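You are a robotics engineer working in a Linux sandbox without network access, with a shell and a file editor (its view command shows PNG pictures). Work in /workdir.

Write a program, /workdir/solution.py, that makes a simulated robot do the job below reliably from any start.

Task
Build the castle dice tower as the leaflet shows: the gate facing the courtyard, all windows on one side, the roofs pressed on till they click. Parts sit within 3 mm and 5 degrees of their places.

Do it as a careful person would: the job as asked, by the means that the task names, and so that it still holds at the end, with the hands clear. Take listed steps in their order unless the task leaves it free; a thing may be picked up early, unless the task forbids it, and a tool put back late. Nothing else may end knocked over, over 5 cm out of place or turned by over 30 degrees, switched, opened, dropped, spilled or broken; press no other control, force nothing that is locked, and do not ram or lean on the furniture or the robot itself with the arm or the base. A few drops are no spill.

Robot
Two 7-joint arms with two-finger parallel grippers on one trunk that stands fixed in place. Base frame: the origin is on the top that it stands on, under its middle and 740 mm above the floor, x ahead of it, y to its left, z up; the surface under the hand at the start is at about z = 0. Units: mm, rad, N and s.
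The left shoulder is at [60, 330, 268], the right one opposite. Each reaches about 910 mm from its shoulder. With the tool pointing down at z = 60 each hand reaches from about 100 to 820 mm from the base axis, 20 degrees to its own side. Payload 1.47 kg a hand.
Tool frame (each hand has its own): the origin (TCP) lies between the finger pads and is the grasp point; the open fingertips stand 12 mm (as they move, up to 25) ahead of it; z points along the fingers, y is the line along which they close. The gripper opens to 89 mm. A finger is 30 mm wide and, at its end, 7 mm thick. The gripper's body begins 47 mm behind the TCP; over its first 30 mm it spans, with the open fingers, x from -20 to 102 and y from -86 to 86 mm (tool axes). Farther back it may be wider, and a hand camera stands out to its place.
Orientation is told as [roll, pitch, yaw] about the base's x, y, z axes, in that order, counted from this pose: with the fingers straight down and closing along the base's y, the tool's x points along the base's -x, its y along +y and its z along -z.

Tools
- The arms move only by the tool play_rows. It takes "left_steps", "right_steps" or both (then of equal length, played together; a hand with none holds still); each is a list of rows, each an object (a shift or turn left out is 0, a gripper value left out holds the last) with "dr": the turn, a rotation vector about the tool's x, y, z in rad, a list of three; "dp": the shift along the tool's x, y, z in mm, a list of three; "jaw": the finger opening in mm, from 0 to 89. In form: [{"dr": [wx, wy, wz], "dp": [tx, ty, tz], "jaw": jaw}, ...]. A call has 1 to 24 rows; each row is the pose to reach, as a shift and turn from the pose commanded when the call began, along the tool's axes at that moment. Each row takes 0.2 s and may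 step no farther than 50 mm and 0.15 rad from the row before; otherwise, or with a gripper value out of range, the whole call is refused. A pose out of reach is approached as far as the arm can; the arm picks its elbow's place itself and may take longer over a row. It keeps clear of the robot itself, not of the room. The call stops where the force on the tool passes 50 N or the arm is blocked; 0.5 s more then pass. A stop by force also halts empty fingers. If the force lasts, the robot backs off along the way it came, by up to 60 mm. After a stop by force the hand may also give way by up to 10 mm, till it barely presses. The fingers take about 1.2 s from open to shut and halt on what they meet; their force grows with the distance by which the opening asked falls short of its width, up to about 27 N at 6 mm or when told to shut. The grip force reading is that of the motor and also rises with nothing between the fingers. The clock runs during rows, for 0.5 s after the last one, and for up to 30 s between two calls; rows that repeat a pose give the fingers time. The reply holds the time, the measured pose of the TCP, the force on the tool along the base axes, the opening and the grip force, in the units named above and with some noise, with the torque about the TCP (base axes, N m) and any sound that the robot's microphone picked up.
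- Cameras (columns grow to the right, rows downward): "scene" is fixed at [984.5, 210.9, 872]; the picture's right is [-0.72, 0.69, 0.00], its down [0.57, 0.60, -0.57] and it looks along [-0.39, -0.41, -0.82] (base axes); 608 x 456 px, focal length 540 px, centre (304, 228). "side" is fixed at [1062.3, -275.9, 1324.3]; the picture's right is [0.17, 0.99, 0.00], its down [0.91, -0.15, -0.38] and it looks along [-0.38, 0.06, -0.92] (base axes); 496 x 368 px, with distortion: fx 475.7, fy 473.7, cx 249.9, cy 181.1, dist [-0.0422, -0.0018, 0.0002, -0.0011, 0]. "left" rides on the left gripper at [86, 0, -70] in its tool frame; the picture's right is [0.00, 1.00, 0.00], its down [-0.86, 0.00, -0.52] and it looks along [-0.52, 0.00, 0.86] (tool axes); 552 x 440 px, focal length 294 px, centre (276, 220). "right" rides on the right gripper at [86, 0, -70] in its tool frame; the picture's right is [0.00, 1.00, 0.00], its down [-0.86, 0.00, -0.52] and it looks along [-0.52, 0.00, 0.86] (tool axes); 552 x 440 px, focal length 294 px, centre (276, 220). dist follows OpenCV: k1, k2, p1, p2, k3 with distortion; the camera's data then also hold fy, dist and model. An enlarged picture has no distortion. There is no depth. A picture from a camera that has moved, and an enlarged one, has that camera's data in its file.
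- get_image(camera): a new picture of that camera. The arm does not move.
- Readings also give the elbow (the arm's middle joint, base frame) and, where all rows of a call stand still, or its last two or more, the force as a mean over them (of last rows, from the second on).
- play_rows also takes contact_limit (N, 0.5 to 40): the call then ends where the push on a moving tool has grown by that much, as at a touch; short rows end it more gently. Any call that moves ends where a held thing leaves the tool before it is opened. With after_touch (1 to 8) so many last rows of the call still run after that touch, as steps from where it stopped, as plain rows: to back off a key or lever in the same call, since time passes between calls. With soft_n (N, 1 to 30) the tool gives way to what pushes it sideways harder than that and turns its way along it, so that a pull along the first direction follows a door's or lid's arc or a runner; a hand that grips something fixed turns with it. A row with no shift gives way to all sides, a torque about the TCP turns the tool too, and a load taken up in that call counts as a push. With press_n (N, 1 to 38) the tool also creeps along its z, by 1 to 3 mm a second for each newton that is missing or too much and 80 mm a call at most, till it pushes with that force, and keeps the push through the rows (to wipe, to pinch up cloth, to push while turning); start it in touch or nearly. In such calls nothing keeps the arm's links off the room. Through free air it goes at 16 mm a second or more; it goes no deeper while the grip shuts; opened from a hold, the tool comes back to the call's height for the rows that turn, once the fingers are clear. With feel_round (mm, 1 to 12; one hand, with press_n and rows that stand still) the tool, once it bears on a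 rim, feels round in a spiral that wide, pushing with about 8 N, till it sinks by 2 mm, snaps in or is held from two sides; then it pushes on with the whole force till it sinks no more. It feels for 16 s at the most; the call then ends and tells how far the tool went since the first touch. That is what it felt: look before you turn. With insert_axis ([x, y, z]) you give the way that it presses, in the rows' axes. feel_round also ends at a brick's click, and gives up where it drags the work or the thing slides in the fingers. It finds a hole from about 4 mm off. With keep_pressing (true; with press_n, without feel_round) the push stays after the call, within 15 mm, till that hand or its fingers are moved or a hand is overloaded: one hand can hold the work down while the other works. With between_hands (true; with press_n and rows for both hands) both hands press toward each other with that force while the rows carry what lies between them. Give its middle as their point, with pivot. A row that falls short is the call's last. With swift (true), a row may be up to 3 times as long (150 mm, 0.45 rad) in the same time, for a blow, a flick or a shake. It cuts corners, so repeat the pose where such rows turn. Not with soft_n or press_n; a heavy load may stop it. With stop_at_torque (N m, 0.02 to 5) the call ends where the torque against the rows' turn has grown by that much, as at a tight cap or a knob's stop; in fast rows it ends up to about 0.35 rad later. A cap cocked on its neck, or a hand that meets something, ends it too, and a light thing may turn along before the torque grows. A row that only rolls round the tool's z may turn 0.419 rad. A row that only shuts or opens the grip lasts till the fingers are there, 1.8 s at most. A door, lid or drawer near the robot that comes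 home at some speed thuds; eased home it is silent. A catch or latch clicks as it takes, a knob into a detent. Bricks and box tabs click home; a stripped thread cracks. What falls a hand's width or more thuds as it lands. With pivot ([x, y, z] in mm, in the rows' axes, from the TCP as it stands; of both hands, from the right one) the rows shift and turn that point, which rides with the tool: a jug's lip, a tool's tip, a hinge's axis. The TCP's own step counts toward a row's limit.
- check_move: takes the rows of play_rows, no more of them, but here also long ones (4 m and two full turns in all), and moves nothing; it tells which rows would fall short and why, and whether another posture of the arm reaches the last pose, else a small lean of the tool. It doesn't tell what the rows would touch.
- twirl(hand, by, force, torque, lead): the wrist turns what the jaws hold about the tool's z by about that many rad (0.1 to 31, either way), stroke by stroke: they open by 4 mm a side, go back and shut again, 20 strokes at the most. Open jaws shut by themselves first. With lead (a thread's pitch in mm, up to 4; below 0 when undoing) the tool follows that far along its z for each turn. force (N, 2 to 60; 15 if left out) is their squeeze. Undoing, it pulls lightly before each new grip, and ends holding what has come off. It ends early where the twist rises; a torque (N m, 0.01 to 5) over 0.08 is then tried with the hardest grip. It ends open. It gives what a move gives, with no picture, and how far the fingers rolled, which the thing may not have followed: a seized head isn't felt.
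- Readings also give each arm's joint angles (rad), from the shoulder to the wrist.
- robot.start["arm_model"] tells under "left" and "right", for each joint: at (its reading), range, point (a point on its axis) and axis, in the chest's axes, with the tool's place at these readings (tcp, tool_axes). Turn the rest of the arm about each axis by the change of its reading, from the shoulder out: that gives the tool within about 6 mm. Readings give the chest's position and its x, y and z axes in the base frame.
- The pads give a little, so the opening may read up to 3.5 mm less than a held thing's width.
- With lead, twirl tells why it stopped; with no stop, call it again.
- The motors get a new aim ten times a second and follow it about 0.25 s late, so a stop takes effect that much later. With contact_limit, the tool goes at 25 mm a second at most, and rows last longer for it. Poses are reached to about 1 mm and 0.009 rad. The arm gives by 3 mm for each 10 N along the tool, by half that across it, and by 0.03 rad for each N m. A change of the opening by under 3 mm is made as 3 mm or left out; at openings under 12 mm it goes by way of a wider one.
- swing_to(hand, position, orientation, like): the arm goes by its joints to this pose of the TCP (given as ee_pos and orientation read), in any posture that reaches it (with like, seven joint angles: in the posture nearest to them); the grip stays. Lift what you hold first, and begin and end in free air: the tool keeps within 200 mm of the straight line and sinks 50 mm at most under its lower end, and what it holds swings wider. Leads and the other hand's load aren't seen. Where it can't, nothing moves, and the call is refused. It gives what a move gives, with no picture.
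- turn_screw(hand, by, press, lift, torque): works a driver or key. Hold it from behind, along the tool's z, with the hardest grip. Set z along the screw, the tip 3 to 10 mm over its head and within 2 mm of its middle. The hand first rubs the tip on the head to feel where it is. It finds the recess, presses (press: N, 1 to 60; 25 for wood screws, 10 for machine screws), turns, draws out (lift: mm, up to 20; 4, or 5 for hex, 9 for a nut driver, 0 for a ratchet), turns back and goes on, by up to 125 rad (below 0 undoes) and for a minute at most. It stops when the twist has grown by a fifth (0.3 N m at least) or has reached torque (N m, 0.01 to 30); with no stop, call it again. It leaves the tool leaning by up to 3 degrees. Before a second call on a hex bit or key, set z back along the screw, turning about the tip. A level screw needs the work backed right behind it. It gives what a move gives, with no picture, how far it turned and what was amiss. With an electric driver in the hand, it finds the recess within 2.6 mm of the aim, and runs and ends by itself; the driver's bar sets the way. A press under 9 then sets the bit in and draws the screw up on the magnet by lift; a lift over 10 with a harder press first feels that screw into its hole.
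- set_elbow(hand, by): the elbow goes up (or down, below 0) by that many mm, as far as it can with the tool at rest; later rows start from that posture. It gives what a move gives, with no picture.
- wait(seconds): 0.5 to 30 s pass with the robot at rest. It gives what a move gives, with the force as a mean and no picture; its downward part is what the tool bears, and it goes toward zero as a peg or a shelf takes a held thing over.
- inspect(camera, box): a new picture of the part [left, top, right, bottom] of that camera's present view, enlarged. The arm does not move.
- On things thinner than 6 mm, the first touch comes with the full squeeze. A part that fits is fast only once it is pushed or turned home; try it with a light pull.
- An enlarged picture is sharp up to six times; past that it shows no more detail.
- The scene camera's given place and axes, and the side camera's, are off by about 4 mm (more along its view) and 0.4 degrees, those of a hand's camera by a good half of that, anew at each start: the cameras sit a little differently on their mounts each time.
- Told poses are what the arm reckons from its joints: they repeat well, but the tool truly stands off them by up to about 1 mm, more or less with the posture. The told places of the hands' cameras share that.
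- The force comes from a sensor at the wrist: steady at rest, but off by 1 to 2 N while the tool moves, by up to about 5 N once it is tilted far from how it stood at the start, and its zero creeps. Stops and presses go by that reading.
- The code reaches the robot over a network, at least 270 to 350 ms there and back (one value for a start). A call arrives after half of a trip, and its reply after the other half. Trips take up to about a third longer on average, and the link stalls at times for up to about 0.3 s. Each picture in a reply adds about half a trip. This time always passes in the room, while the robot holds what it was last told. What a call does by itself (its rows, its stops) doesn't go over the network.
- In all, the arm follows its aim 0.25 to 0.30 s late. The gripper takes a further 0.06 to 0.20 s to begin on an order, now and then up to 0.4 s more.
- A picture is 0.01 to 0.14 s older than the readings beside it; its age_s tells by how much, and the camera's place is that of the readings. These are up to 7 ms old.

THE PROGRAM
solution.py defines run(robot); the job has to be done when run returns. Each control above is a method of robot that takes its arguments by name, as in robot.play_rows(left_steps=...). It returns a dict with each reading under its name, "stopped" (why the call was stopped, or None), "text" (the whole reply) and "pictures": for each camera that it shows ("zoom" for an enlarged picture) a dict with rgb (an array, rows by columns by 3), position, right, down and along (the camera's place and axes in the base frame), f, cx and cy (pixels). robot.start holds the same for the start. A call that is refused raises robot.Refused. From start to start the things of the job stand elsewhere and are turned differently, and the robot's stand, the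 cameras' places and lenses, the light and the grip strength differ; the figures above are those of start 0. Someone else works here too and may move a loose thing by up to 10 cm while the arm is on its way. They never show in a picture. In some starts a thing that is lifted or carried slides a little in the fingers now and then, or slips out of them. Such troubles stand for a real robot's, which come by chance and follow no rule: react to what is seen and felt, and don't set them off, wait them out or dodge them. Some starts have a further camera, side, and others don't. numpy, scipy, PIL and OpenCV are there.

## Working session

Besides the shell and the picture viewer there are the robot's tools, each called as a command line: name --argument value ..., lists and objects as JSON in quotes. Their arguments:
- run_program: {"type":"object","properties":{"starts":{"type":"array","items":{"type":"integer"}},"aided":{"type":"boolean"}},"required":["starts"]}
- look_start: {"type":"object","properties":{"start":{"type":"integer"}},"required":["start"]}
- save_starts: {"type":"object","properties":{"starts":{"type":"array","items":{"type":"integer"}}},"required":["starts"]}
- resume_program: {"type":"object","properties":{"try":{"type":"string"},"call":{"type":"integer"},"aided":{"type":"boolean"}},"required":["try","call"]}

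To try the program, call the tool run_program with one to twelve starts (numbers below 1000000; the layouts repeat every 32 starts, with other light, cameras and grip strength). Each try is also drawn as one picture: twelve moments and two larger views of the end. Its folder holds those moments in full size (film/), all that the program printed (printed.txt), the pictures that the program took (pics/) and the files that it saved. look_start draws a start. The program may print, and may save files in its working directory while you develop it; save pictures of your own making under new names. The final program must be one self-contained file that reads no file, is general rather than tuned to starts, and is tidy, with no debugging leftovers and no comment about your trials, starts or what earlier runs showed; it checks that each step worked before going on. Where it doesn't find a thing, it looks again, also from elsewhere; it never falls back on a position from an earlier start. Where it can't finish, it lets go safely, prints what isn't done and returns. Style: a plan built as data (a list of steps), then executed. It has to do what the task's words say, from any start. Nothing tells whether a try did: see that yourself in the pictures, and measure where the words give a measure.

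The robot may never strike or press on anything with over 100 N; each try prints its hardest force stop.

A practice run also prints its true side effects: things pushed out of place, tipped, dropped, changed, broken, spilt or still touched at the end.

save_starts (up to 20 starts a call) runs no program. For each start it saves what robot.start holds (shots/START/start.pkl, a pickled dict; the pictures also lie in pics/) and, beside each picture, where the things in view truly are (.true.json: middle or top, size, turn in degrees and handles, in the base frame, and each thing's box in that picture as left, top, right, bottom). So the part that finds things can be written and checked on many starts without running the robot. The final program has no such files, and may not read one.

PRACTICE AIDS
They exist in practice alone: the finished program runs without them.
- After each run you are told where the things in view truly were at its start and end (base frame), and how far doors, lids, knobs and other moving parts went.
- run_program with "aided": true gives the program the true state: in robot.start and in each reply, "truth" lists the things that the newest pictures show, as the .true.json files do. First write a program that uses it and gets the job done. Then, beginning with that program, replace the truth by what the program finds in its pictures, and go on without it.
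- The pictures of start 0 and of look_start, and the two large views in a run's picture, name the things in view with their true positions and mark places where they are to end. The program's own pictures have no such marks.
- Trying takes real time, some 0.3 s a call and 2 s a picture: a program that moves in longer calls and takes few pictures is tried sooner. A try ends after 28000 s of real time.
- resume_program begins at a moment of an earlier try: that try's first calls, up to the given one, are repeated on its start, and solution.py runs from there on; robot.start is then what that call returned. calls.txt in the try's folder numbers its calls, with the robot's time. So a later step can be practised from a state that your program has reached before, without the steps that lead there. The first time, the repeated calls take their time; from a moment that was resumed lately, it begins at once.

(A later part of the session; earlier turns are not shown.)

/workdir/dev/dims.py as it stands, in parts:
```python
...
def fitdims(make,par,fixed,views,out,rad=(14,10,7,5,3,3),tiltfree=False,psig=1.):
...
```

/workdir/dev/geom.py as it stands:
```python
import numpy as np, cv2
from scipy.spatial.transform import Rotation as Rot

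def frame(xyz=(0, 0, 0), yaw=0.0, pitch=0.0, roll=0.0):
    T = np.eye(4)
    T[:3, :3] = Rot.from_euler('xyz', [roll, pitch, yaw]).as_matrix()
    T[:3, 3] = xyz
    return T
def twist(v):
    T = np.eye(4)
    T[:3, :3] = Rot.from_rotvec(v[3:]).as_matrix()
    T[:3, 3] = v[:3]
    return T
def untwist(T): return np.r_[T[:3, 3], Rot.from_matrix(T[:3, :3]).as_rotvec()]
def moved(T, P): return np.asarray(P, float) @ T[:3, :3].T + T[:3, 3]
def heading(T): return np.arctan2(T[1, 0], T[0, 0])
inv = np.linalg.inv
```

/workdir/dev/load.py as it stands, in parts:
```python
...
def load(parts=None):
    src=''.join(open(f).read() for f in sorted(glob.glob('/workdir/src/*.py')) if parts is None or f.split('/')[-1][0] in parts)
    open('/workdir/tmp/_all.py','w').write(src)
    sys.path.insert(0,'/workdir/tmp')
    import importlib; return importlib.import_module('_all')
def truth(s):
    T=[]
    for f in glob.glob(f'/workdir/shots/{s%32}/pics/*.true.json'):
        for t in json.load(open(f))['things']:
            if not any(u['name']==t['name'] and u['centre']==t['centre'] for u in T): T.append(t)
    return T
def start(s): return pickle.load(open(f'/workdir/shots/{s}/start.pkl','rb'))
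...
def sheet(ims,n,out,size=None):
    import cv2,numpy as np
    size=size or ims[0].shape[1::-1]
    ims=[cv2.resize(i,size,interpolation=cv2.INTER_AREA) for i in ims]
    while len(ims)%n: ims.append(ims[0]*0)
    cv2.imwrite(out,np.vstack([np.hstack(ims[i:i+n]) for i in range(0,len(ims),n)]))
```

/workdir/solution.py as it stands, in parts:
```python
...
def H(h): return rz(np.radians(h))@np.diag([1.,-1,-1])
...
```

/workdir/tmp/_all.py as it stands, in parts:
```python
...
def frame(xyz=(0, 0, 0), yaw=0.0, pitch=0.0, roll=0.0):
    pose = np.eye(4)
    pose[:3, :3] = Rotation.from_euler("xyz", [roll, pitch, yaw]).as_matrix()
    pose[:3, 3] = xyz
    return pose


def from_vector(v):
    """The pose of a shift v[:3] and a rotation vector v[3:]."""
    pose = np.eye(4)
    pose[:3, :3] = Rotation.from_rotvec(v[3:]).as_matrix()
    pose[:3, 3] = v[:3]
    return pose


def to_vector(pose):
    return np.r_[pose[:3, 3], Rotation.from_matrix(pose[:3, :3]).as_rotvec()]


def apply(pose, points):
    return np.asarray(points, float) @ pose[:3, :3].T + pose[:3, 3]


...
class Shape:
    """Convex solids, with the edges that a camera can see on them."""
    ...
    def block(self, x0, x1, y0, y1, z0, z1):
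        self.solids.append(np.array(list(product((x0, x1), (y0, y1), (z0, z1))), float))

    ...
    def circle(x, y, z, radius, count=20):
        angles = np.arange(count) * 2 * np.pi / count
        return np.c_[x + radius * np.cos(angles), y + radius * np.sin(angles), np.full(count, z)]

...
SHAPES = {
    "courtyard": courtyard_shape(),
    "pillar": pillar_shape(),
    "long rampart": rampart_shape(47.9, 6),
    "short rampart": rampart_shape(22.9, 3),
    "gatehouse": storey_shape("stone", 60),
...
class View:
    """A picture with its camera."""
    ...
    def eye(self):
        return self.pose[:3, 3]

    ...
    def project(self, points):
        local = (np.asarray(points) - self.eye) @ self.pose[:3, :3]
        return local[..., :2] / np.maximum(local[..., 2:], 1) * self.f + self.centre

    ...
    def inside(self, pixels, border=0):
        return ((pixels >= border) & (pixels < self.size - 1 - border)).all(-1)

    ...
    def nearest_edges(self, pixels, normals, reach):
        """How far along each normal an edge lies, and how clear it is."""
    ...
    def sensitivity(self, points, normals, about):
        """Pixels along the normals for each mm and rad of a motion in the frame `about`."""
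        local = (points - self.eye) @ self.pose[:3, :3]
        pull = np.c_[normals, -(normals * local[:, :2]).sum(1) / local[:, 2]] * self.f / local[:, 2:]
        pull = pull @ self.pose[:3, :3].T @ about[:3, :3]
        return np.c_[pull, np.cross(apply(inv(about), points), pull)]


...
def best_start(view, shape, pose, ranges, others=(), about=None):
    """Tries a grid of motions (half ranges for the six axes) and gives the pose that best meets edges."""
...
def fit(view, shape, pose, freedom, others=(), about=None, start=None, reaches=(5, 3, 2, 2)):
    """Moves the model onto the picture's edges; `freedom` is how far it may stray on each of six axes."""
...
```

View /workdir/tmp/a.png

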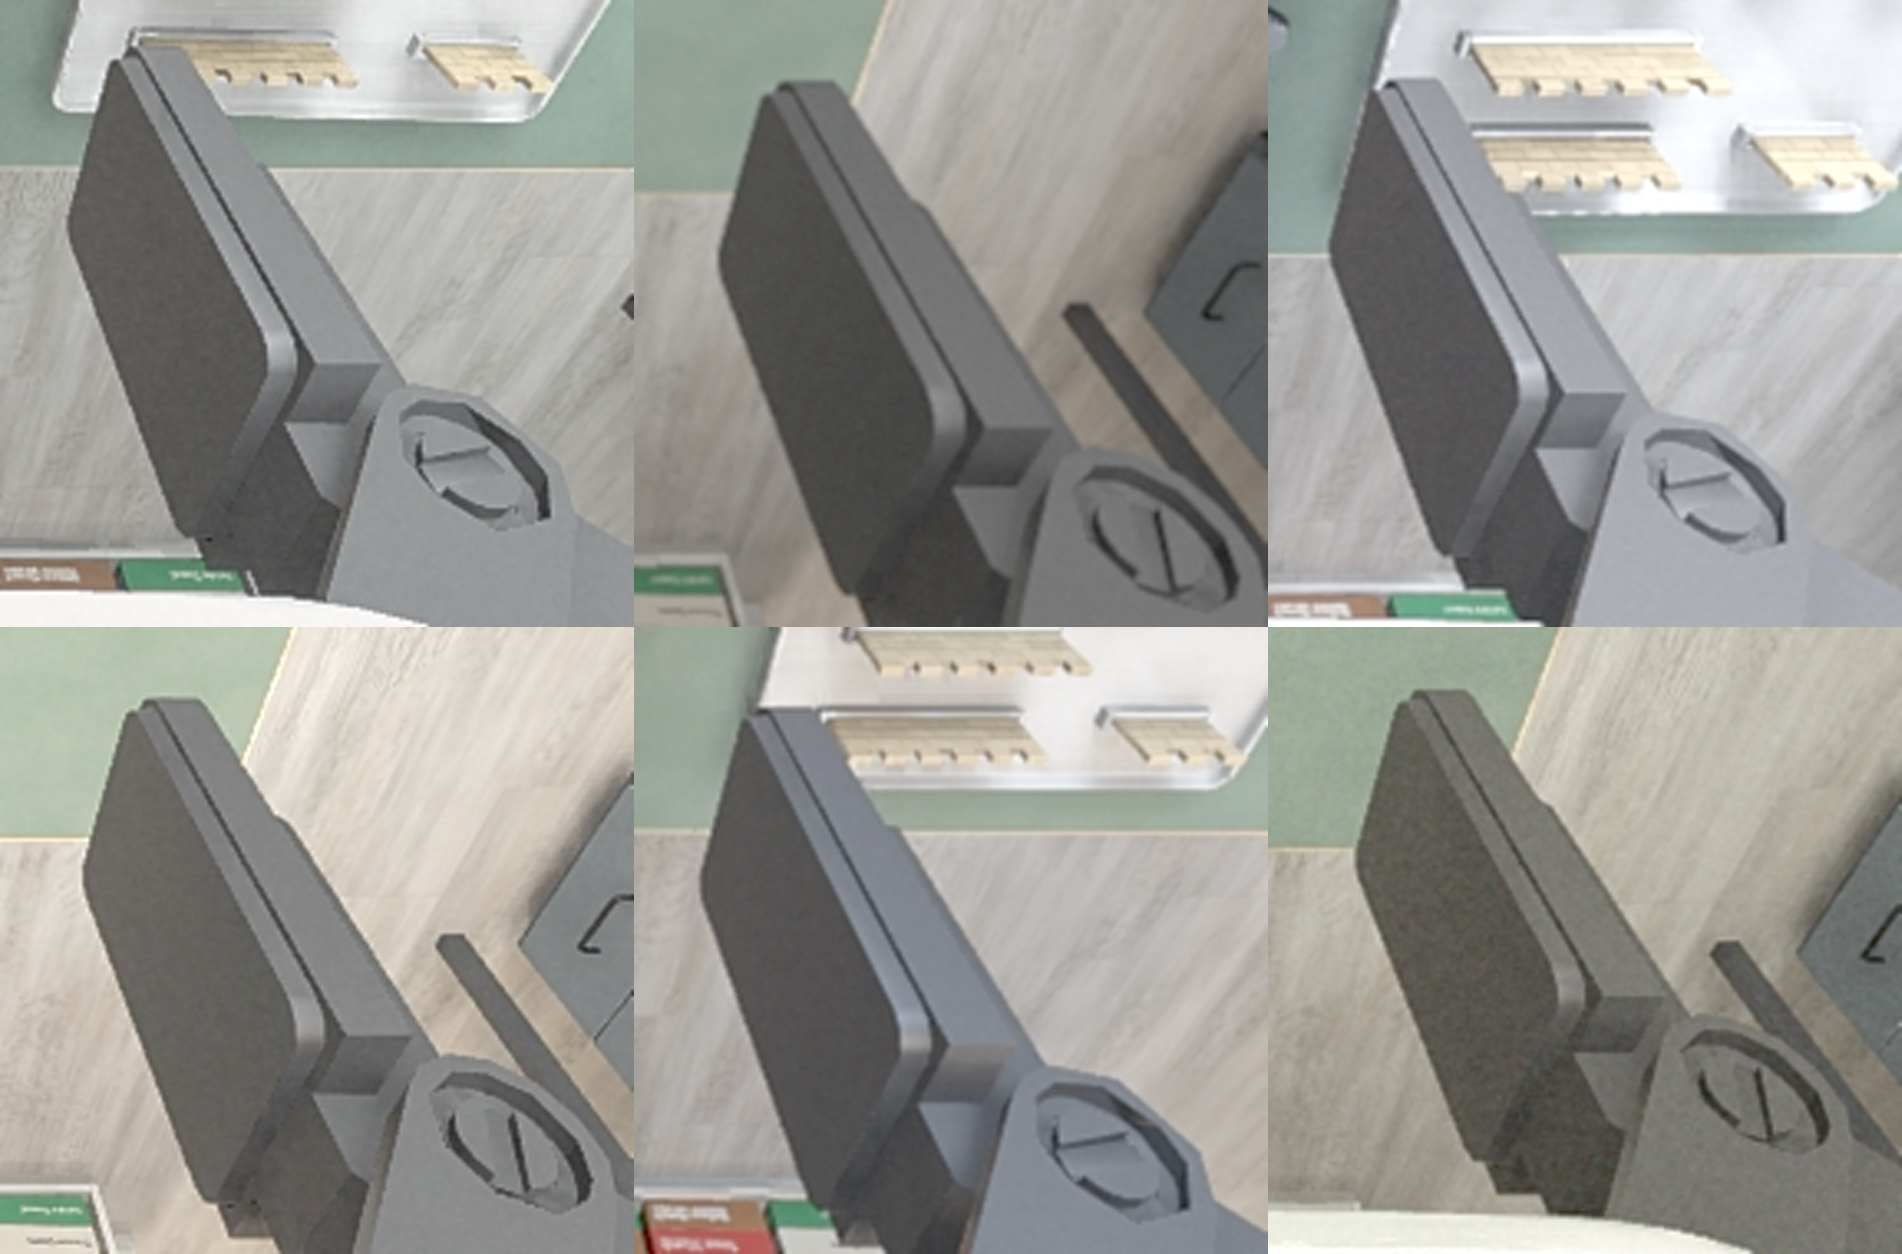

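```bash
cd /workdir; cat > tmp/c5.py <<'E'
import sys; sys.path.insert(0,'dev')
from load import *
import numpy as np, cv2
from numpy.linalg import inv,norm
M=load('abc')
MOUNT=M.frame((86,0,-70.5),np.pi/2)@M.frame(roll=0)
a=np.radians(31.15)
MOUNT=np.eye(4); MOUNT[:3,:3]=np.array([[0,1,0],[-np.cos(a),0,-np.sin(a)],[-np.sin(a),0,np.cos(a)]]).T; MOUNT[:3,3]=(86,0,-70.5)
names=['a','b','p1','p0','t','z0','w','a2','tb']
d0=np.array([14.,15.,11.,-26.,12.,-26.,7.,14.,0.])
def lines(d,o):
    a,b,p1,p0,t,z0,w,a2,tb=d; L=[]
    for s in(-1,1):
        L+=[((-10,s*o,p1),(10,s*o,p1)),((-a,s*o,-20),(-a,s*o,7)),((a,s*o,-20),(a,s*o,7)),
            ((b,s*(o+3),t),(b,s*(o+6.2),t)),((b,s*(o+w),1),(b,s*(o+w),11)),((b,s*(o+3),z0),(b,s*(o+6.2),z0)),((-9,s*o,p0),(9,s*o,p0))]
    return np.array(L,float)
N=[8,16,24,4,8,6,14]*2
def pts(d,o):
    L=lines(d,o); P=[];D=[];I=[]
    for i,(l,n) in enumerate(zip(L,N)):
        t=(np.arange(n)+.5)/n; P.append(l[0]+t[:,None]*(l[1]-l[0])); D.append(np.tile((l[1]-l[0])/norm(l[1]-l[0]),(n,1))); I+=[i%7]*n
    return np.concatenate(P),np.concatenate(D),np.array(I)
V=[];meta=[]
for s in range(32):
    st=start(s)
    for h in('left','right'):
        v=M.View(st['pictures'][h]); v.pose=MOUNT.copy(); V.append(v); meta.append((s,h,st))
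o=44.45
def shape(d):
    sh=M.Shape(); sh.edges=[tuple(l) for l in lines(d,o)]; sh.block(-1,1,-1,1,-1,1); return sh
d=d0.copy()
X=np.zeros((64,6))
about=MOUNT
for i,v in enumerate(V):
    p=M.best_start(v,shape(d),np.eye(4),(6,6,5,0,0,.015),about=about)
    X[i]=M.to_vector(inv(about)@p@about)
sig=np.array([1.5,1.5,2,.004,.004,.004])
for reach in(6,5,4,3,3,2,2,2):
    nd=len(d); H=np.zeros((nd+384,nd+384)); g=np.zeros(nd+384); res=[]
    for i,v in enumerate(V):
        T=about@M.from_vector(X[i])@inv(about)
        P,D,I=pts(d,o); Q=M.apply(T,P); u=v.project(Q); al=v.project(Q+.1*D@T[:3,:3].T)-u; n=al[:,::-1]*(1,-1)/norm(al,axis=1,keepdims=True)
        off,clear=v.nearest_edges(u,n,reach); clear=clear*v.inside(u,4)
        G=v.sensitivity(Q,n,about)
        Gd=np.array([((v.project(M.apply(T,pts(d+.01*np.eye(nd)[k],o)[0]))-u)*n).sum(1)/.01 for k in range(nd)]).T
        w=clear/(1+(off/(.35*reach))**2)
        J=np.c_[Gd,G]; ix=np.r_[np.arange(nd),nd+6*i+np.arange(6)]
        H[np.ix_(ix,ix)]+=(J.T*w)@J/.4**2; g[ix]+=J.T@(w*off)/.4**2
        H[ix[nd:],ix[nd:]]+=1/sig**2; g[ix[nd:]]-=X[i]/sig**2
        res.append([np.median(np.abs(off[I==k])) for k in range(7)])
    H[np.arange(nd),np.arange(nd)]+=1/3**2
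    st=np.linalg.solve(H,g); d+=st[:nd]; X+=st[nd:].reshape(64,6)
    print(reach,dict(zip(names,d.round(2))),np.median(res,0).round(2))
print('mean',X.mean(0).round(4),'std',X.std(0).round(4))
ims=[]
for i in range(0,64,7):
    v=V[i]; im=cv2.resize((255*(v.rgb[230:,:,::-1]/255.)**.55).astype('u1'),None,fx=1.7,fy=1.7)
    for u in v.project(M.apply(about@M.from_vector(X[i])@inv(about),pts(d,o)[0])): cv2.circle(im,tuple((((u+.5-(0,230))*1.7-.5)*16).astype(int)),12,(0,0,255),-1,16,4)
    ims.append(im)
sheet(ims[:8],2,'tmp/a.png')
pickle.dump((d,X),open('tmp/fing.pkl','wb'))
# validation
E=[]
for i,(s,h,st) in enumerate(meta):
    c=[t for t in truth(s) if 'court' in t['name']][0]; Tc=M.frame(c['centre'][:2]+[0],np.radians(c['yaw']))
    tool=M.frame(st[h+'_ee_pos'],*st[h+'_orientation'][::-1])@M.DOWN
    v=V[i]; row=[]
    for pose in (v.told, v.told@inv(M.from_vector(X[i])), tool@MOUNT@inv(M.from_vector(X[i]))):
        v.pose=pose
        if not v.inside(v.project(M.apply(Tc,M.SHAPES['courtyard'].corners)),-10).all(): break
        p=M.best_start(v,M.SHAPES['courtyard'],Tc,(8,8,0,0,0,.02)); f=M.fit(v,M.SHAPES['courtyard'],p,(8,8,8,.02,.02,.05))
        e=M.to_vector(f.pose@inv(Tc)); row+=[*(f.pose[:3,3]-Tc[:3,3]),*np.degrees(e[3:]),f.quality]
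    if len(row)==21 and row[13]>.6: E.append(row)
E=np.array(E); np.set_printoptions(precision=2,suppress=True,linewidth=200)
print(len(E)); print(E.mean(0).reshape(3,7)); print(E.std(0).reshape(3,7))
E
python3 tmp/c5.py
```

```text
6 {'a': np.float64(14.52), 'b': np.float64(15.41), 'p1': np.float64(11.4), 'p0': np.float64(-25.81), 't': np.float64(11.08), 'z0': np.float64(-26.71), 'w': np.float64(7.25), 'a2': np.float64(14.0), 'tb': np.float64(0.0)} [0.58 0.9  0.52 1.68 0.96 2.16 0.84]
5 {'a': np.float64(14.54), 'b': np.float64(15.96), 'p1': np.float64(11.45), 'p0': np.float64(-25.74), 't': np.float64(10.37), 'z0': np.float64(-27.07), 'w': np.float64(6.88), 'a2': np.float64(14.0), 'tb': np.float64(0.0)} [0.13 0.16 0.08 0.36 0.16 0.16 0.23]
4 {'a': np.float64(14.53), 'b': np.float64(15.99), 'p1': np.float64(11.47), 'p0': np.float64(-25.72), 't': np.float64(10.33), 'z0': np.float64(-27.07), 'w': np.float64(6.85), 'a2': np.float64(14.0), 'tb': np.float64(0.0)} [0.12 0.13 0.07 0.15 0.13 0.05 0.16]
3 {'a': np.float64(14.53), 'b': np.float64(16.0), 'p1': np.float64(11.46), 'p0': np.float64(-25.72), 't': np.float64(10.3), 'z0': np.float64(-27.09), 'w': np.float64(6.83), 'a2': np.float64(14.0), 'tb': np.float64(0.0)} [0.11 0.12 0.07 0.14 0.14 0.05 0.15]
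3 {'a': np.float64(14.53), 'b': np.float64(15.99), 'p1': np.float64(11.46), 'p0': np.float64(-25.72), 't': np.float64(10.31), 'z0': np.float64(-27.08), 'w': np.float64(6.84), 'a2': np.float64(14.0), 'tb': np.float64(0.0)} [0.11 0.12 0.06 0.13 0.14 0.05 0.16]
2 {'a': np.float64(14.53), 'b': np.float64(15.99), 'p1': np.float64(11.45), 'p0': np.float64(-25.73), 't': np.float64(10.29), 'z0': np.float64(-27.09), 'w': np.float64(6.84), 'a2': np.float64(14.0), 'tb': np.float64(0.0)} [0.1  0.11 0.06 0.15 0.13 0.05 0.16]
2 {'a': np.float64(14.53), 'b': np.float64(16.0), 'p1': np.float64(11.45), 'p0': np.float64(-25.74), 't': np.float64(10.27), 'z0': np.float64(-27.09), 'w': np.float64(6.83), 'a2': np.float64(14.0), 'tb': np.float64(0.0)} [0.11 0.11 0.06 0.13 0.13 0.05 0.16]
2 {'a': np.float64(14.53), 'b': np.float64(16.0), 'p1': np.float64(11.44), 'p0': np.float64(-25.74), 't': np.float64(10.26), 'z0': np.float64(-27.1), 'w': np.float64(6.83), 'a2': np.float64(14.0), 'tb': np.float64(0.0)} [0.11 0.11 0.06 0.13 0.13 0.05 0.15]
mean [-5.453e-01 -2.576e-01 -2.754e-01 -1.600e-03 -3.000e-04 -5.000e-04] std [1.4237e+00 1.5295e+00 2.1290e+00 2.6000e-03 2.8000e-03 2.1000e-03]
47
[[-0.11 -0.5   1.03 -0.02 -0.03 -0.04  0.96]
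 [-0.36  0.04  0.33 -0.02  0.05 -0.07  0.96]
 [-0.53  0.03  0.29 -0.02  0.05 -0.07  0.96]]
[[2.24 2.12 2.62 0.22 0.23 0.36 0.03]
 [1.16 1.21 2.37 0.19 0.2  0.32 0.03]
 [0.98 0.96 2.31 0.17 0.2  0.32 0.03]]
```

View /workdir/tmp/a.png

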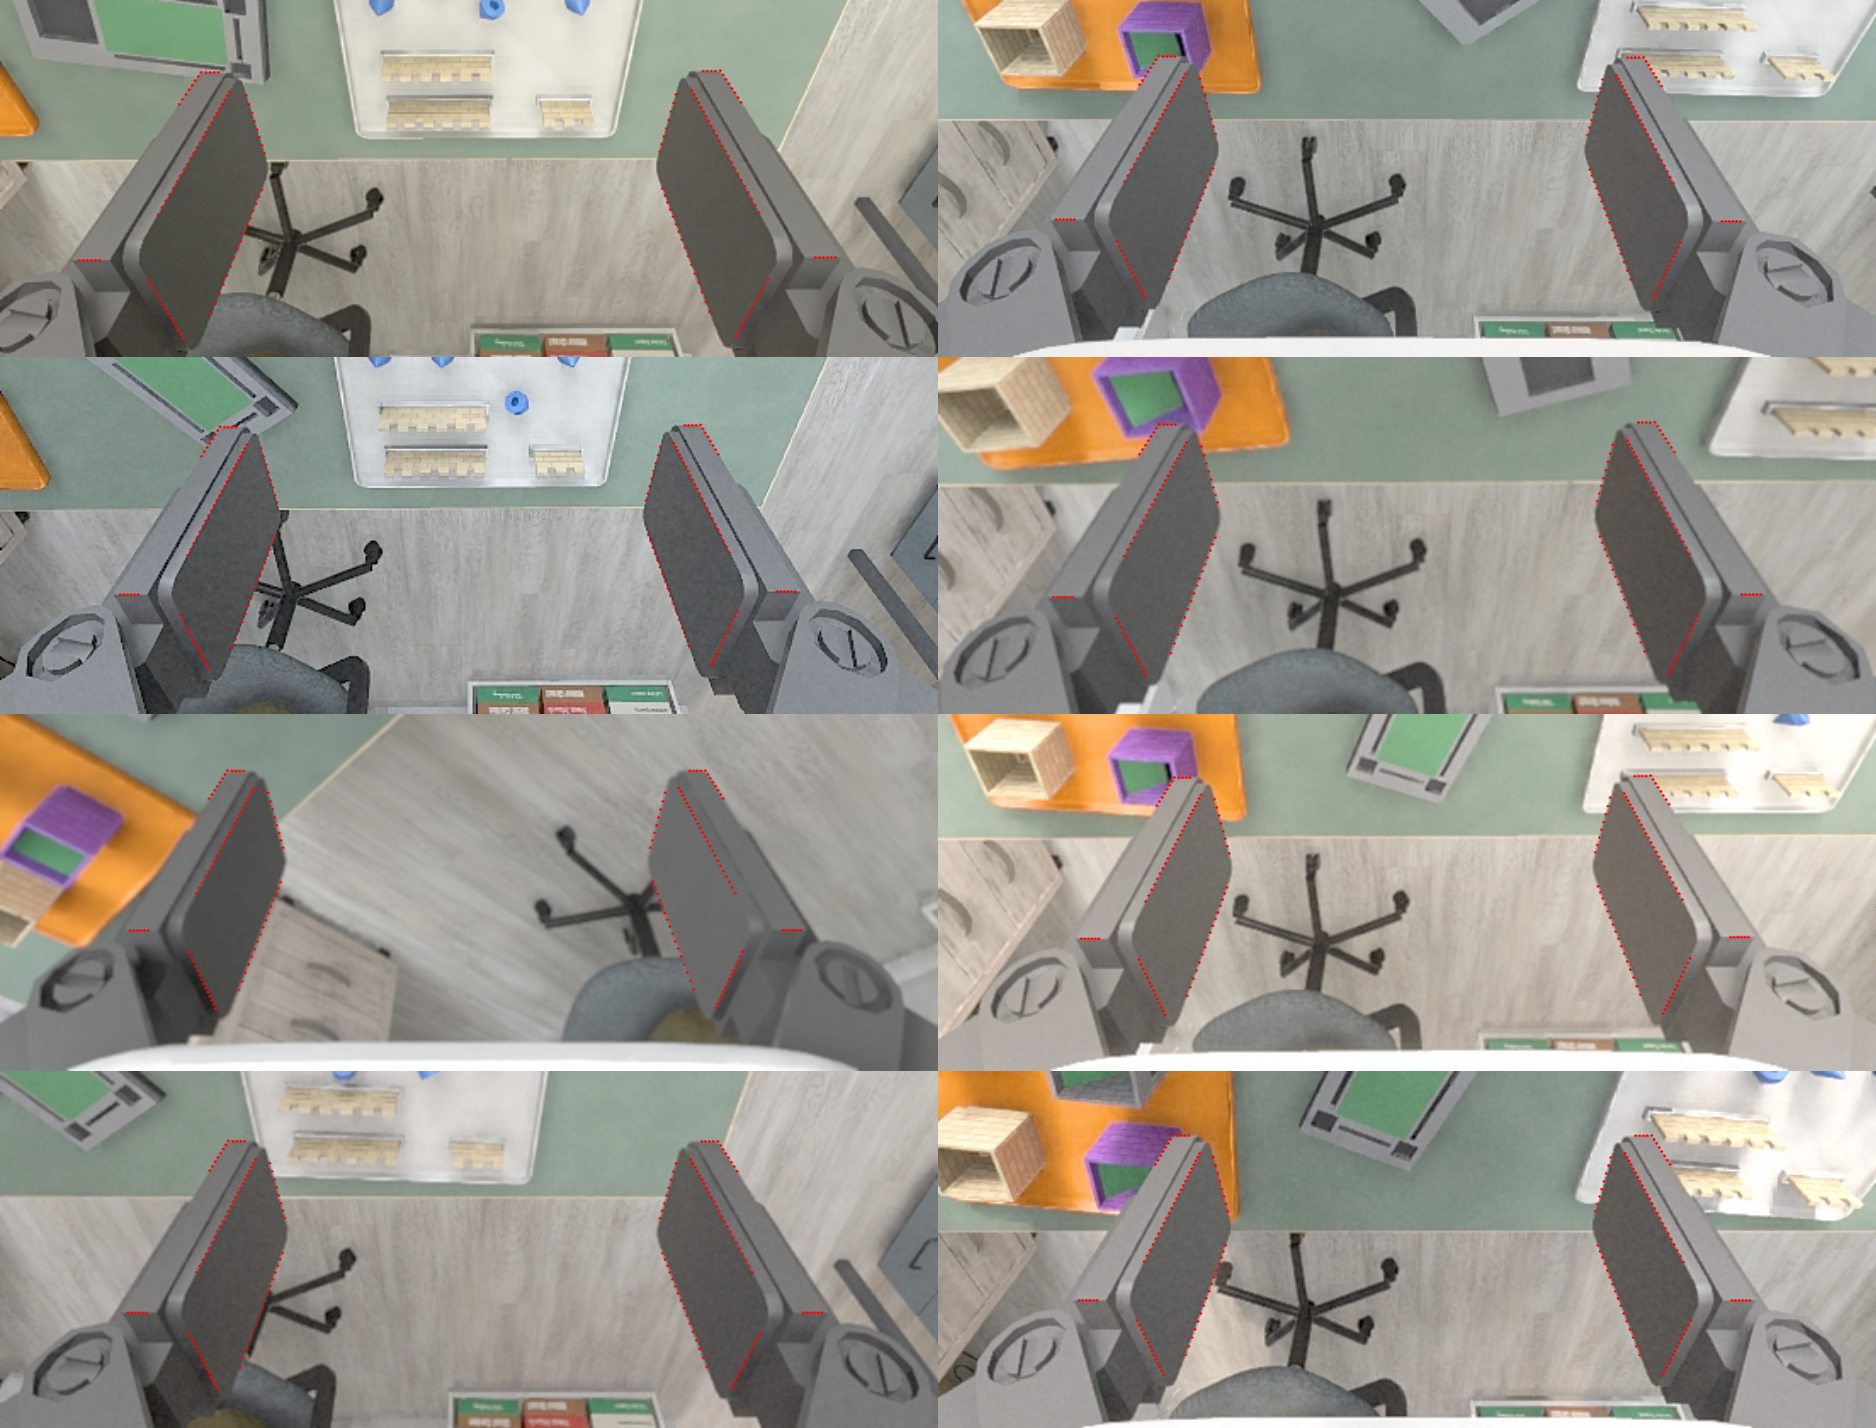

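```bash
cd /workdir; cat > tmp/c6.py <<'E'
import sys; sys.path.insert(0,'dev')
from load import *
import numpy as np, cv2
M=load('abc')
L=pickle.load(open('runs/008_start2/log.pkl','rb'))
ims=[(255*(L[i]['pic']['rgb'][...,::-1]/255.)**.7).astype('u1') for i in (0,1,2,3,4,5,10,11,15,16,17,18)]
sheet(ims,4,'tmp/a.png',(480,383))
for t in truth(2): print(t['name'],t['centre'],t['yaw'],t['tilt'])
E
python3 tmp/c6.py; sed -n 70,130p dev/dims.py
```

```text
castle courtyard [519.0, -167.0, 7.0] 155.0 0
grey gatehouse [491.0, -446.0, 34.0] 94.0 0
beige storey [620.0, -557.0, 28.0] 94.0 0
purple storey [610.0, -437.0, 28.0] 94.0 0
battlement crown [500.0, -566.0, 24.0] 94.0 0
long rampart [650.0, 50.0, 21.0] 90.0 0
long rampart [595.0, 50.0, 21.0] 90.0 0
short rampart [650.0, 170.0, 21.0] 180.0 0
corner pillar [465.0, 0.0, 26.0] 90.0 0
red pennant [465.0, 125.0, 30.0] 90.0 2
corner pillar [465.0, 55.0, 26.0] 90.0 0
yellow pennant [465.0, 190.0, 30.0] 90.0 2
blue turret roof [533.0, 5.0, 17.0] 90.0 0
blue turret roof [559.0, 73.0, 11.0] 76.0 117
blue turret roof [533.0, 115.0, 17.0] 90.0 0
blue turret roof [533.0, 170.0, 17.0] 90.0 0
            j=sc.argmax(1)+1;i=np.arange(len(j));a,b,cc=g[i,j-1],g[i,j],g[i,j+1]
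            off=s[j]+.5*np.clip(.5*(a-cc)/(a-2*b+cc-1e-9),-1,1);w=np.clip(b/.6-.15,0,1)*(sc.max(1)>0)
            cor.append((idx,t,uv+off[:,None]*nn,nn,w,uv))
        def res(x):
            sh,Ms=unpack(x);R=[]
            for (c,_),M,(idx,t,q,nn,w,_u) in zip(views,Ms,cor):
                L=sh.lines(inv(M)[:3,3]);P=L[idx,0]+(L[idx,1]-L[idx,0])*t[:,None]
                R.append(((pj(c,moved(M,P))-q)*nn).sum(1)*w)
            k=len(names)
            R.append((x[:k]-x0[:k])*(30 if it<2 else psig))
            R.append((x[k:].reshape(-1,6)*[.3,.3,1,*([30]*2 if tiltfree else [600]*2),10]).ravel())
            return np.concatenate(R)
        o=least_squares(res,x,loss='soft_l1',f_scale=.4,max_nfev=12,x_scale='jac');x=o.x
    print({k:round(float(v),2) for k,v in zip(names,x)},'med',np.median(np.abs(o.fun)).round(2))
    print(np.round(x[len(names):].reshape(-1,6)*[1,1,1,57.3,57.3,57.3],2))
    ims=[]
    for (c,_),(idx,t,q,nn,w,uv) in zip(views,cor):
        im=cv2.resize((255*(c['rgb'][...,::-1]/255.)**.7).astype('u1'),(552,440) if c['rgb'].shape[1]==552 else (608,456))
        for u in uv: cv2.circle(im,tuple(np.round(u*16).astype(int)),14,(0,255,0),-1,cv2.LINE_AA,4)
        ims.append(im[:440,:552])
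    if out: cv2.imwrite(out,np.hstack(ims))
    return ims
def storey(h,w,i,sp):
    s=Sh();s.box(-w,w,-w,w,sp,h,solid=True);s.rect(-i,i,-i,i,h);return s
def crown(w,i,sp,hw,hm,m,c,r,ht,rp,h,ch):
    s=Sh()
    for k in range(4):
        R=frame(yaw=k*np.pi/2);t=Sh()
        for y in(w,i):
            for a,b in((-14,-m),(m,14)): t.line((a,y,hw),(b,y,hw))
        t.line((-14,w,sp),(14,w,sp));t.rect(-m,m,i,w,hm);t.solid(-m,m,i,w,hw,hm);t.solid(-w,w,i,w,sp,hw)
        for a,b in t.L: s.line(moved(R,a),moved(R,b))
        for n,d in t.S: s.S.append((n@R[:3,:3].T,d))
        x,y,_=moved(R,(c,c,0));s.ring(x,y,r,ht);s.cone(x,y,sp,r,ht,r);s.cone(x,y,ht,rp,h,rp);s.ring(x,y,rp-ch,h,12)
    return s
def pillar(w,c,hc,h,o):
    s=Sh();s.box(-w,w,-w,w,0,hc,bottom=True);s.L=s.L[4:];s.box(-c,c,-c,c,hc,h);s.rect(-o,o,-o,o,h);return s
def roof(r,hs,h,rt,rh):
    s=Sh();s.ring(0,0,r,0.3);s.ring(0,0,r,hs);s.ring(0,0,rt,h,12);s.cone(0,0,0,r,hs,r);s.cone(0,0,hs,r,h,rt);s.ring(0,0,rh,0,16);return s
def rampart(n,l):
    def mk(t,hw,h,m):
        s=Sh();s.solid(-l,l,-t,t,0,hw);p=(2*l-m)/(n-1)
        for k in range(n):
            a=-l+k*p;s.box(a,a+m,-t,t,hw,h,bottom=False)
            if k<n-1: s.rect(a+m,a+p,-t,t,hw)
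        for x in(-l,l):
            for y in(-t,t): s.line((x,y,8),(x,y,hw))
        return s
    return mk
def pennant(r,h,t,L,z0,z1,z2,z3,rt):
    s=Sh();s.cone(0,0,14,r,h-1,r);s.ring(0,0,rt,h,12);s.solid(0,L,-t,t,z1,z2)
    for y in(-t,t):
        s.line((3,y,z0),(L,y,z1));s.line((L,y,z1),(L,y,z2));s.line((L,y,z2),(3,y,z3))
    a=np.array([z1-z0,0,-(L-3)]);a=a/np.linalg.norm(a);b=np.array([z3-z2,0,L-3]);b=b/np.linalg.norm(b)
    s.S[-1]=(np.array([a,b,[1,0,0],[-1,0,0],[0,1,0],[0,-1,0]]),np.array([a@[3,0,z0],b@[3,0,z3],L,0,t,t]))
    return s
def court(L,W,tx,tw,lx,ll,ly,sw,px,py,pw,sx,sl,g0,g1,gw):
    s=Sh();s.rect(-L,L,-W,W,14);s.rect(tx-tw,tx+tw,-tw,tw,14);s.rect(sx-sw,sx+sw,-sl,sl,14);s.rect(g0,g1,-gw,gw,14.2)
    for k in(1,-1): s.rect(lx-ll,lx+ll,k*ly-sw,k*ly+sw,14);s.rect(px-pw,px+pw,k*py-pw,k*py+pw,14)
    return s
```

View /workdir/tmp/a.png

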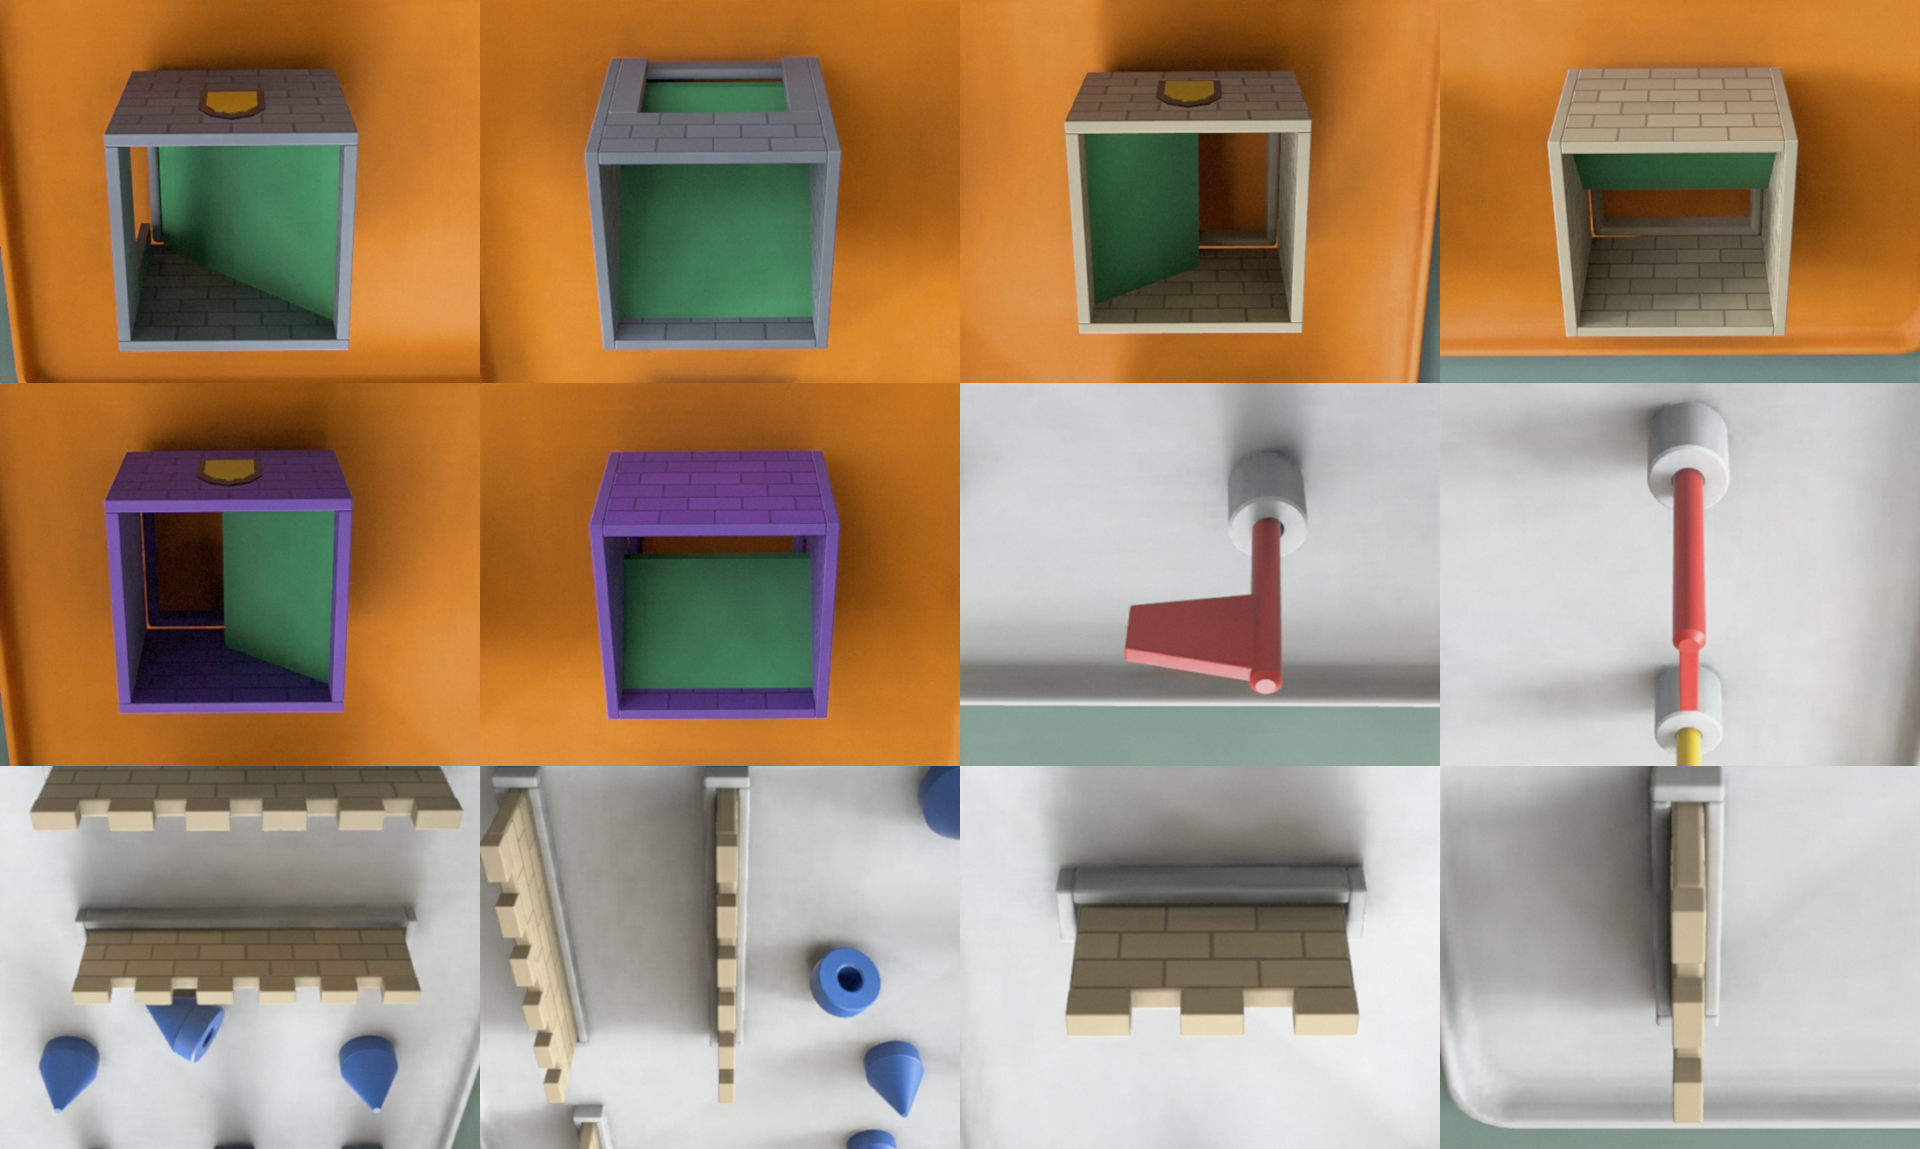

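```bash
cd /workdir; cat > tmp/c7.py <<'E'
import sys; sys.path.insert(0,'dev')
from load import *
import numpy as np, cv2
from numpy.linalg import inv
M=load('abc'); np.set_printoptions(precision=2,suppress=True)
L=pickle.load(open('runs/008_start2/log.pkl','rb'))
a=np.radians(31.15)
MOUNT=np.eye(4); MOUNT[:3,:3]=np.array([[0,1,0],[-np.cos(a),0,-np.sin(a)],[-np.sin(a),0,np.cos(a)]]).T; MOUNT[:3,3]=(86,0,-70.5)
sh=M.Shape(); sh.block(-1,1,-1,1,-1,1); o=44.45
for s in(-1,1):
    sh.edges+=[((-10,s*o,11.45),(10,s*o,11.45)),((-14.53,s*o,-20),(-14.53,s*o,7)),((14.53,s*o,-20),(14.53,s*o,7)),((16,s*(o+3),10.27),(16,s*(o+6.2),10.27)),((16,s*(o+6.83),1),(16,s*(o+6.83),11)),((16,s*(o+3),-27.1),(16,s*(o+6.2),-27.1)),((-9,s*o,-25.74),(9,s*o,-25.74))]
cal={}
for h in('left','right'):
    p=json.load(open(f'runs/008_start2/pics/000_{h}.json')); p['rgb']=cv2.imread(f'runs/008_start2/pics/000_{h}.png')[...,::-1]
    v=M.View(p); v.pose=MOUNT.copy()
    q=M.best_start(v,sh,np.eye(4),(6,6,6,0,0,.015),about=MOUNT); f=M.fit(v,sh,np.eye(4),(4,4,5,.01,.01,.01),about=MOUNT,start=q)
    cal[h]=inv(f.pose)@MOUNT; print(h,f.quality,M.to_vector(inv(MOUNT)@cal[h])*[1,1,1,57,57,57])
def view(i):
    e=L[i]; v=M.View(e['pic']); T=np.eye(4); T[:3,3],T[:3,:3]=e['pose']; v.pose=T@cal[e['h']]; return v
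def onplane(v,T,px,axis,val):
    e=M.apply(inv(T),v.eye); d=T[:3,:3].T@v.pose[:3,:3]@np.r_[(np.array(px)/.8696-v.centre)/v.f,1]
    return e+d*(val-e[axis])/d[axis]
for i,n,c,R,W in((0,'gatehouse',(491,-446),[(165,245),(335,320)],[(206,91),(256,91),(232,112)]),(2,'beige storey',(620,-557),[(135,303),(238,264)],[(206,81),(254,81),(230,99)]),(4,'purple storey',(610,-437),[(226,262),(330,300)],[(204,77),(255,77),(230,96)])):
    v=view(i); T=M.frame(c+(4,),np.radians(94)); S=M.SHAPES[n]
    f=M.fit(v,S,M.best_start(v,S,T,(3,3,0,0,0,.03)),(3,3,3,.02,.02,.05)); print(n,f.quality,M.to_vector(inv(T)@f.pose)*[1,1,1,57,57,57])
    print(' ramp',[onplane(v,f.pose,p,1,25.05) for p in R],'win',[onplane(v,f.pose,p,1,-28.6) for p in W])
    if i==0:
        v=view(1); f=M.fit(v,S,M.best_start(v,S,T,(3,3,0,0,0,.03)),(3,3,3,.02,.02,.05)); print('gate',[onplane(v,f.pose,p,0,28) for p in((160,113),(310,113),(167,60))])
v=view(10); T=M.frame((465,115,4),np.pi/2)
print([onplane(v,T,(x-960,y-383),1,z) for x,y,z in((1266,685,0),(1251,596,-1.3),(1131,606,-1.3),(1126,648,-1.3),(1251,668,-1.3),(1267,527,0),(1229,527,0),(1306,527,0),(1267,450,-6))])
v=view(17); T=M.frame((650,170,4),np.pi/2)
print([onplane(v,T,(x-960,y-766),1,z) for x,y,z in((1061,868,-5),(1364,868,-5),(1058,890,-5),(1366,890,-5))])
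import dims
from geom import *
vs=[]
for i in(10,11):
    v=view(i); c=dict(L[i]['pic']); c['right'],c['down'],c['along'],c['position']=v.pose[:3].T; vs.append((c,M.frame((465,115,4),np.pi/2,np.radians(2))))
dims.fitdims(dims.pennant,dict(r=2.25,h=52,t=1.3,L=22,z0=36,z1=39,z2=48,z3=51,rt=1.4),['h'],vs,'tmp/a.png',rad=(16,12,8,5,3,3),tiltfree=True)
E
python3 tmp/c7.py
```

```text
left 0.8960239525957137 [-0.48  0.2  -0.05  0.15 -0.15  0.17]
right 0.8922828029665407 [ 2.25  0.42 -0.34  0.23 -0.03  0.03]
gatehouse 0.9912813693826458 [-0.09  1.83 -0.85  0.27 -0.13  0.44]
 ramp [array([20.96, 25.05,  7.48]), array([-25.57,  25.05,  51.06])] win [array([  6.57, -28.6 ,  28.96]), array([ -6.03, -28.6 ,  29.31]), array([ -0.2 , -28.6 ,  46.63])]
gate [array([28.  , 17.24, 40.63]), array([ 28.  , -18.19,  41.1 ]), array([28.  , 17.92,  8.19])]
beige storey 0.9895578843766303 [ 0.65  0.2  -1.33 -0.1   0.1   0.33]
 ramp [array([24.89, 25.05, 38.35]), array([-1.77, 25.05, 16.84])] win [array([  6.06, -28.6 ,  17.67]), array([ -6.32, -28.6 ,  17.9 ]), array([ -0.38, -28.6 ,  33.56])]
purple storey 0.9619634933109303 [ 0.51 -0.94 -0.76 -0.23  0.14  0.41]
 ramp [array([ 1.74, 25.05, 17.49]), array([-25.48,  25.05,  38.93])] win [array([  6.57, -28.6 ,  17.67]), array([ -6.52, -28.6 ,  18.06]), array([ -0.31, -28.6 ,  34.48])]
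[array([ 1.44,  0.  , 51.23]), array([ 3.19, -1.3 , 32.53]), array([22.55, -1.3 , 34.99]), array([22.88, -1.3 , 44.63]), array([ 3.68, -1.3 , 48.92]), array([-0.24,  0.  , 12.95]), array([ 6.42,  0.  , 12.97]), array([-7.08,  0.  , 12.93]), array([-0.61, -6.  , -1.92])]
[array([25.85, -5.  , -1.42]), array([-27.58,  -5.  ,  -1.01]), array([25.83, -5.  ,  4.9 ]), array([-27.26,  -5.  ,   5.3 ])]
{'r': 2.41, 't': 1.4, 'L': 21.72, 'z0': 33.49, 'z1': 38.59, 'z2': 48.03, 'z3': 49.76, 'rt': 1.63} med 0.08
[[-0.53 -0.9  -0.62 -1.11  0.29 -5.11]
 [-0.37  0.22  0.5   0.11 -0.62 -0.51]]
```

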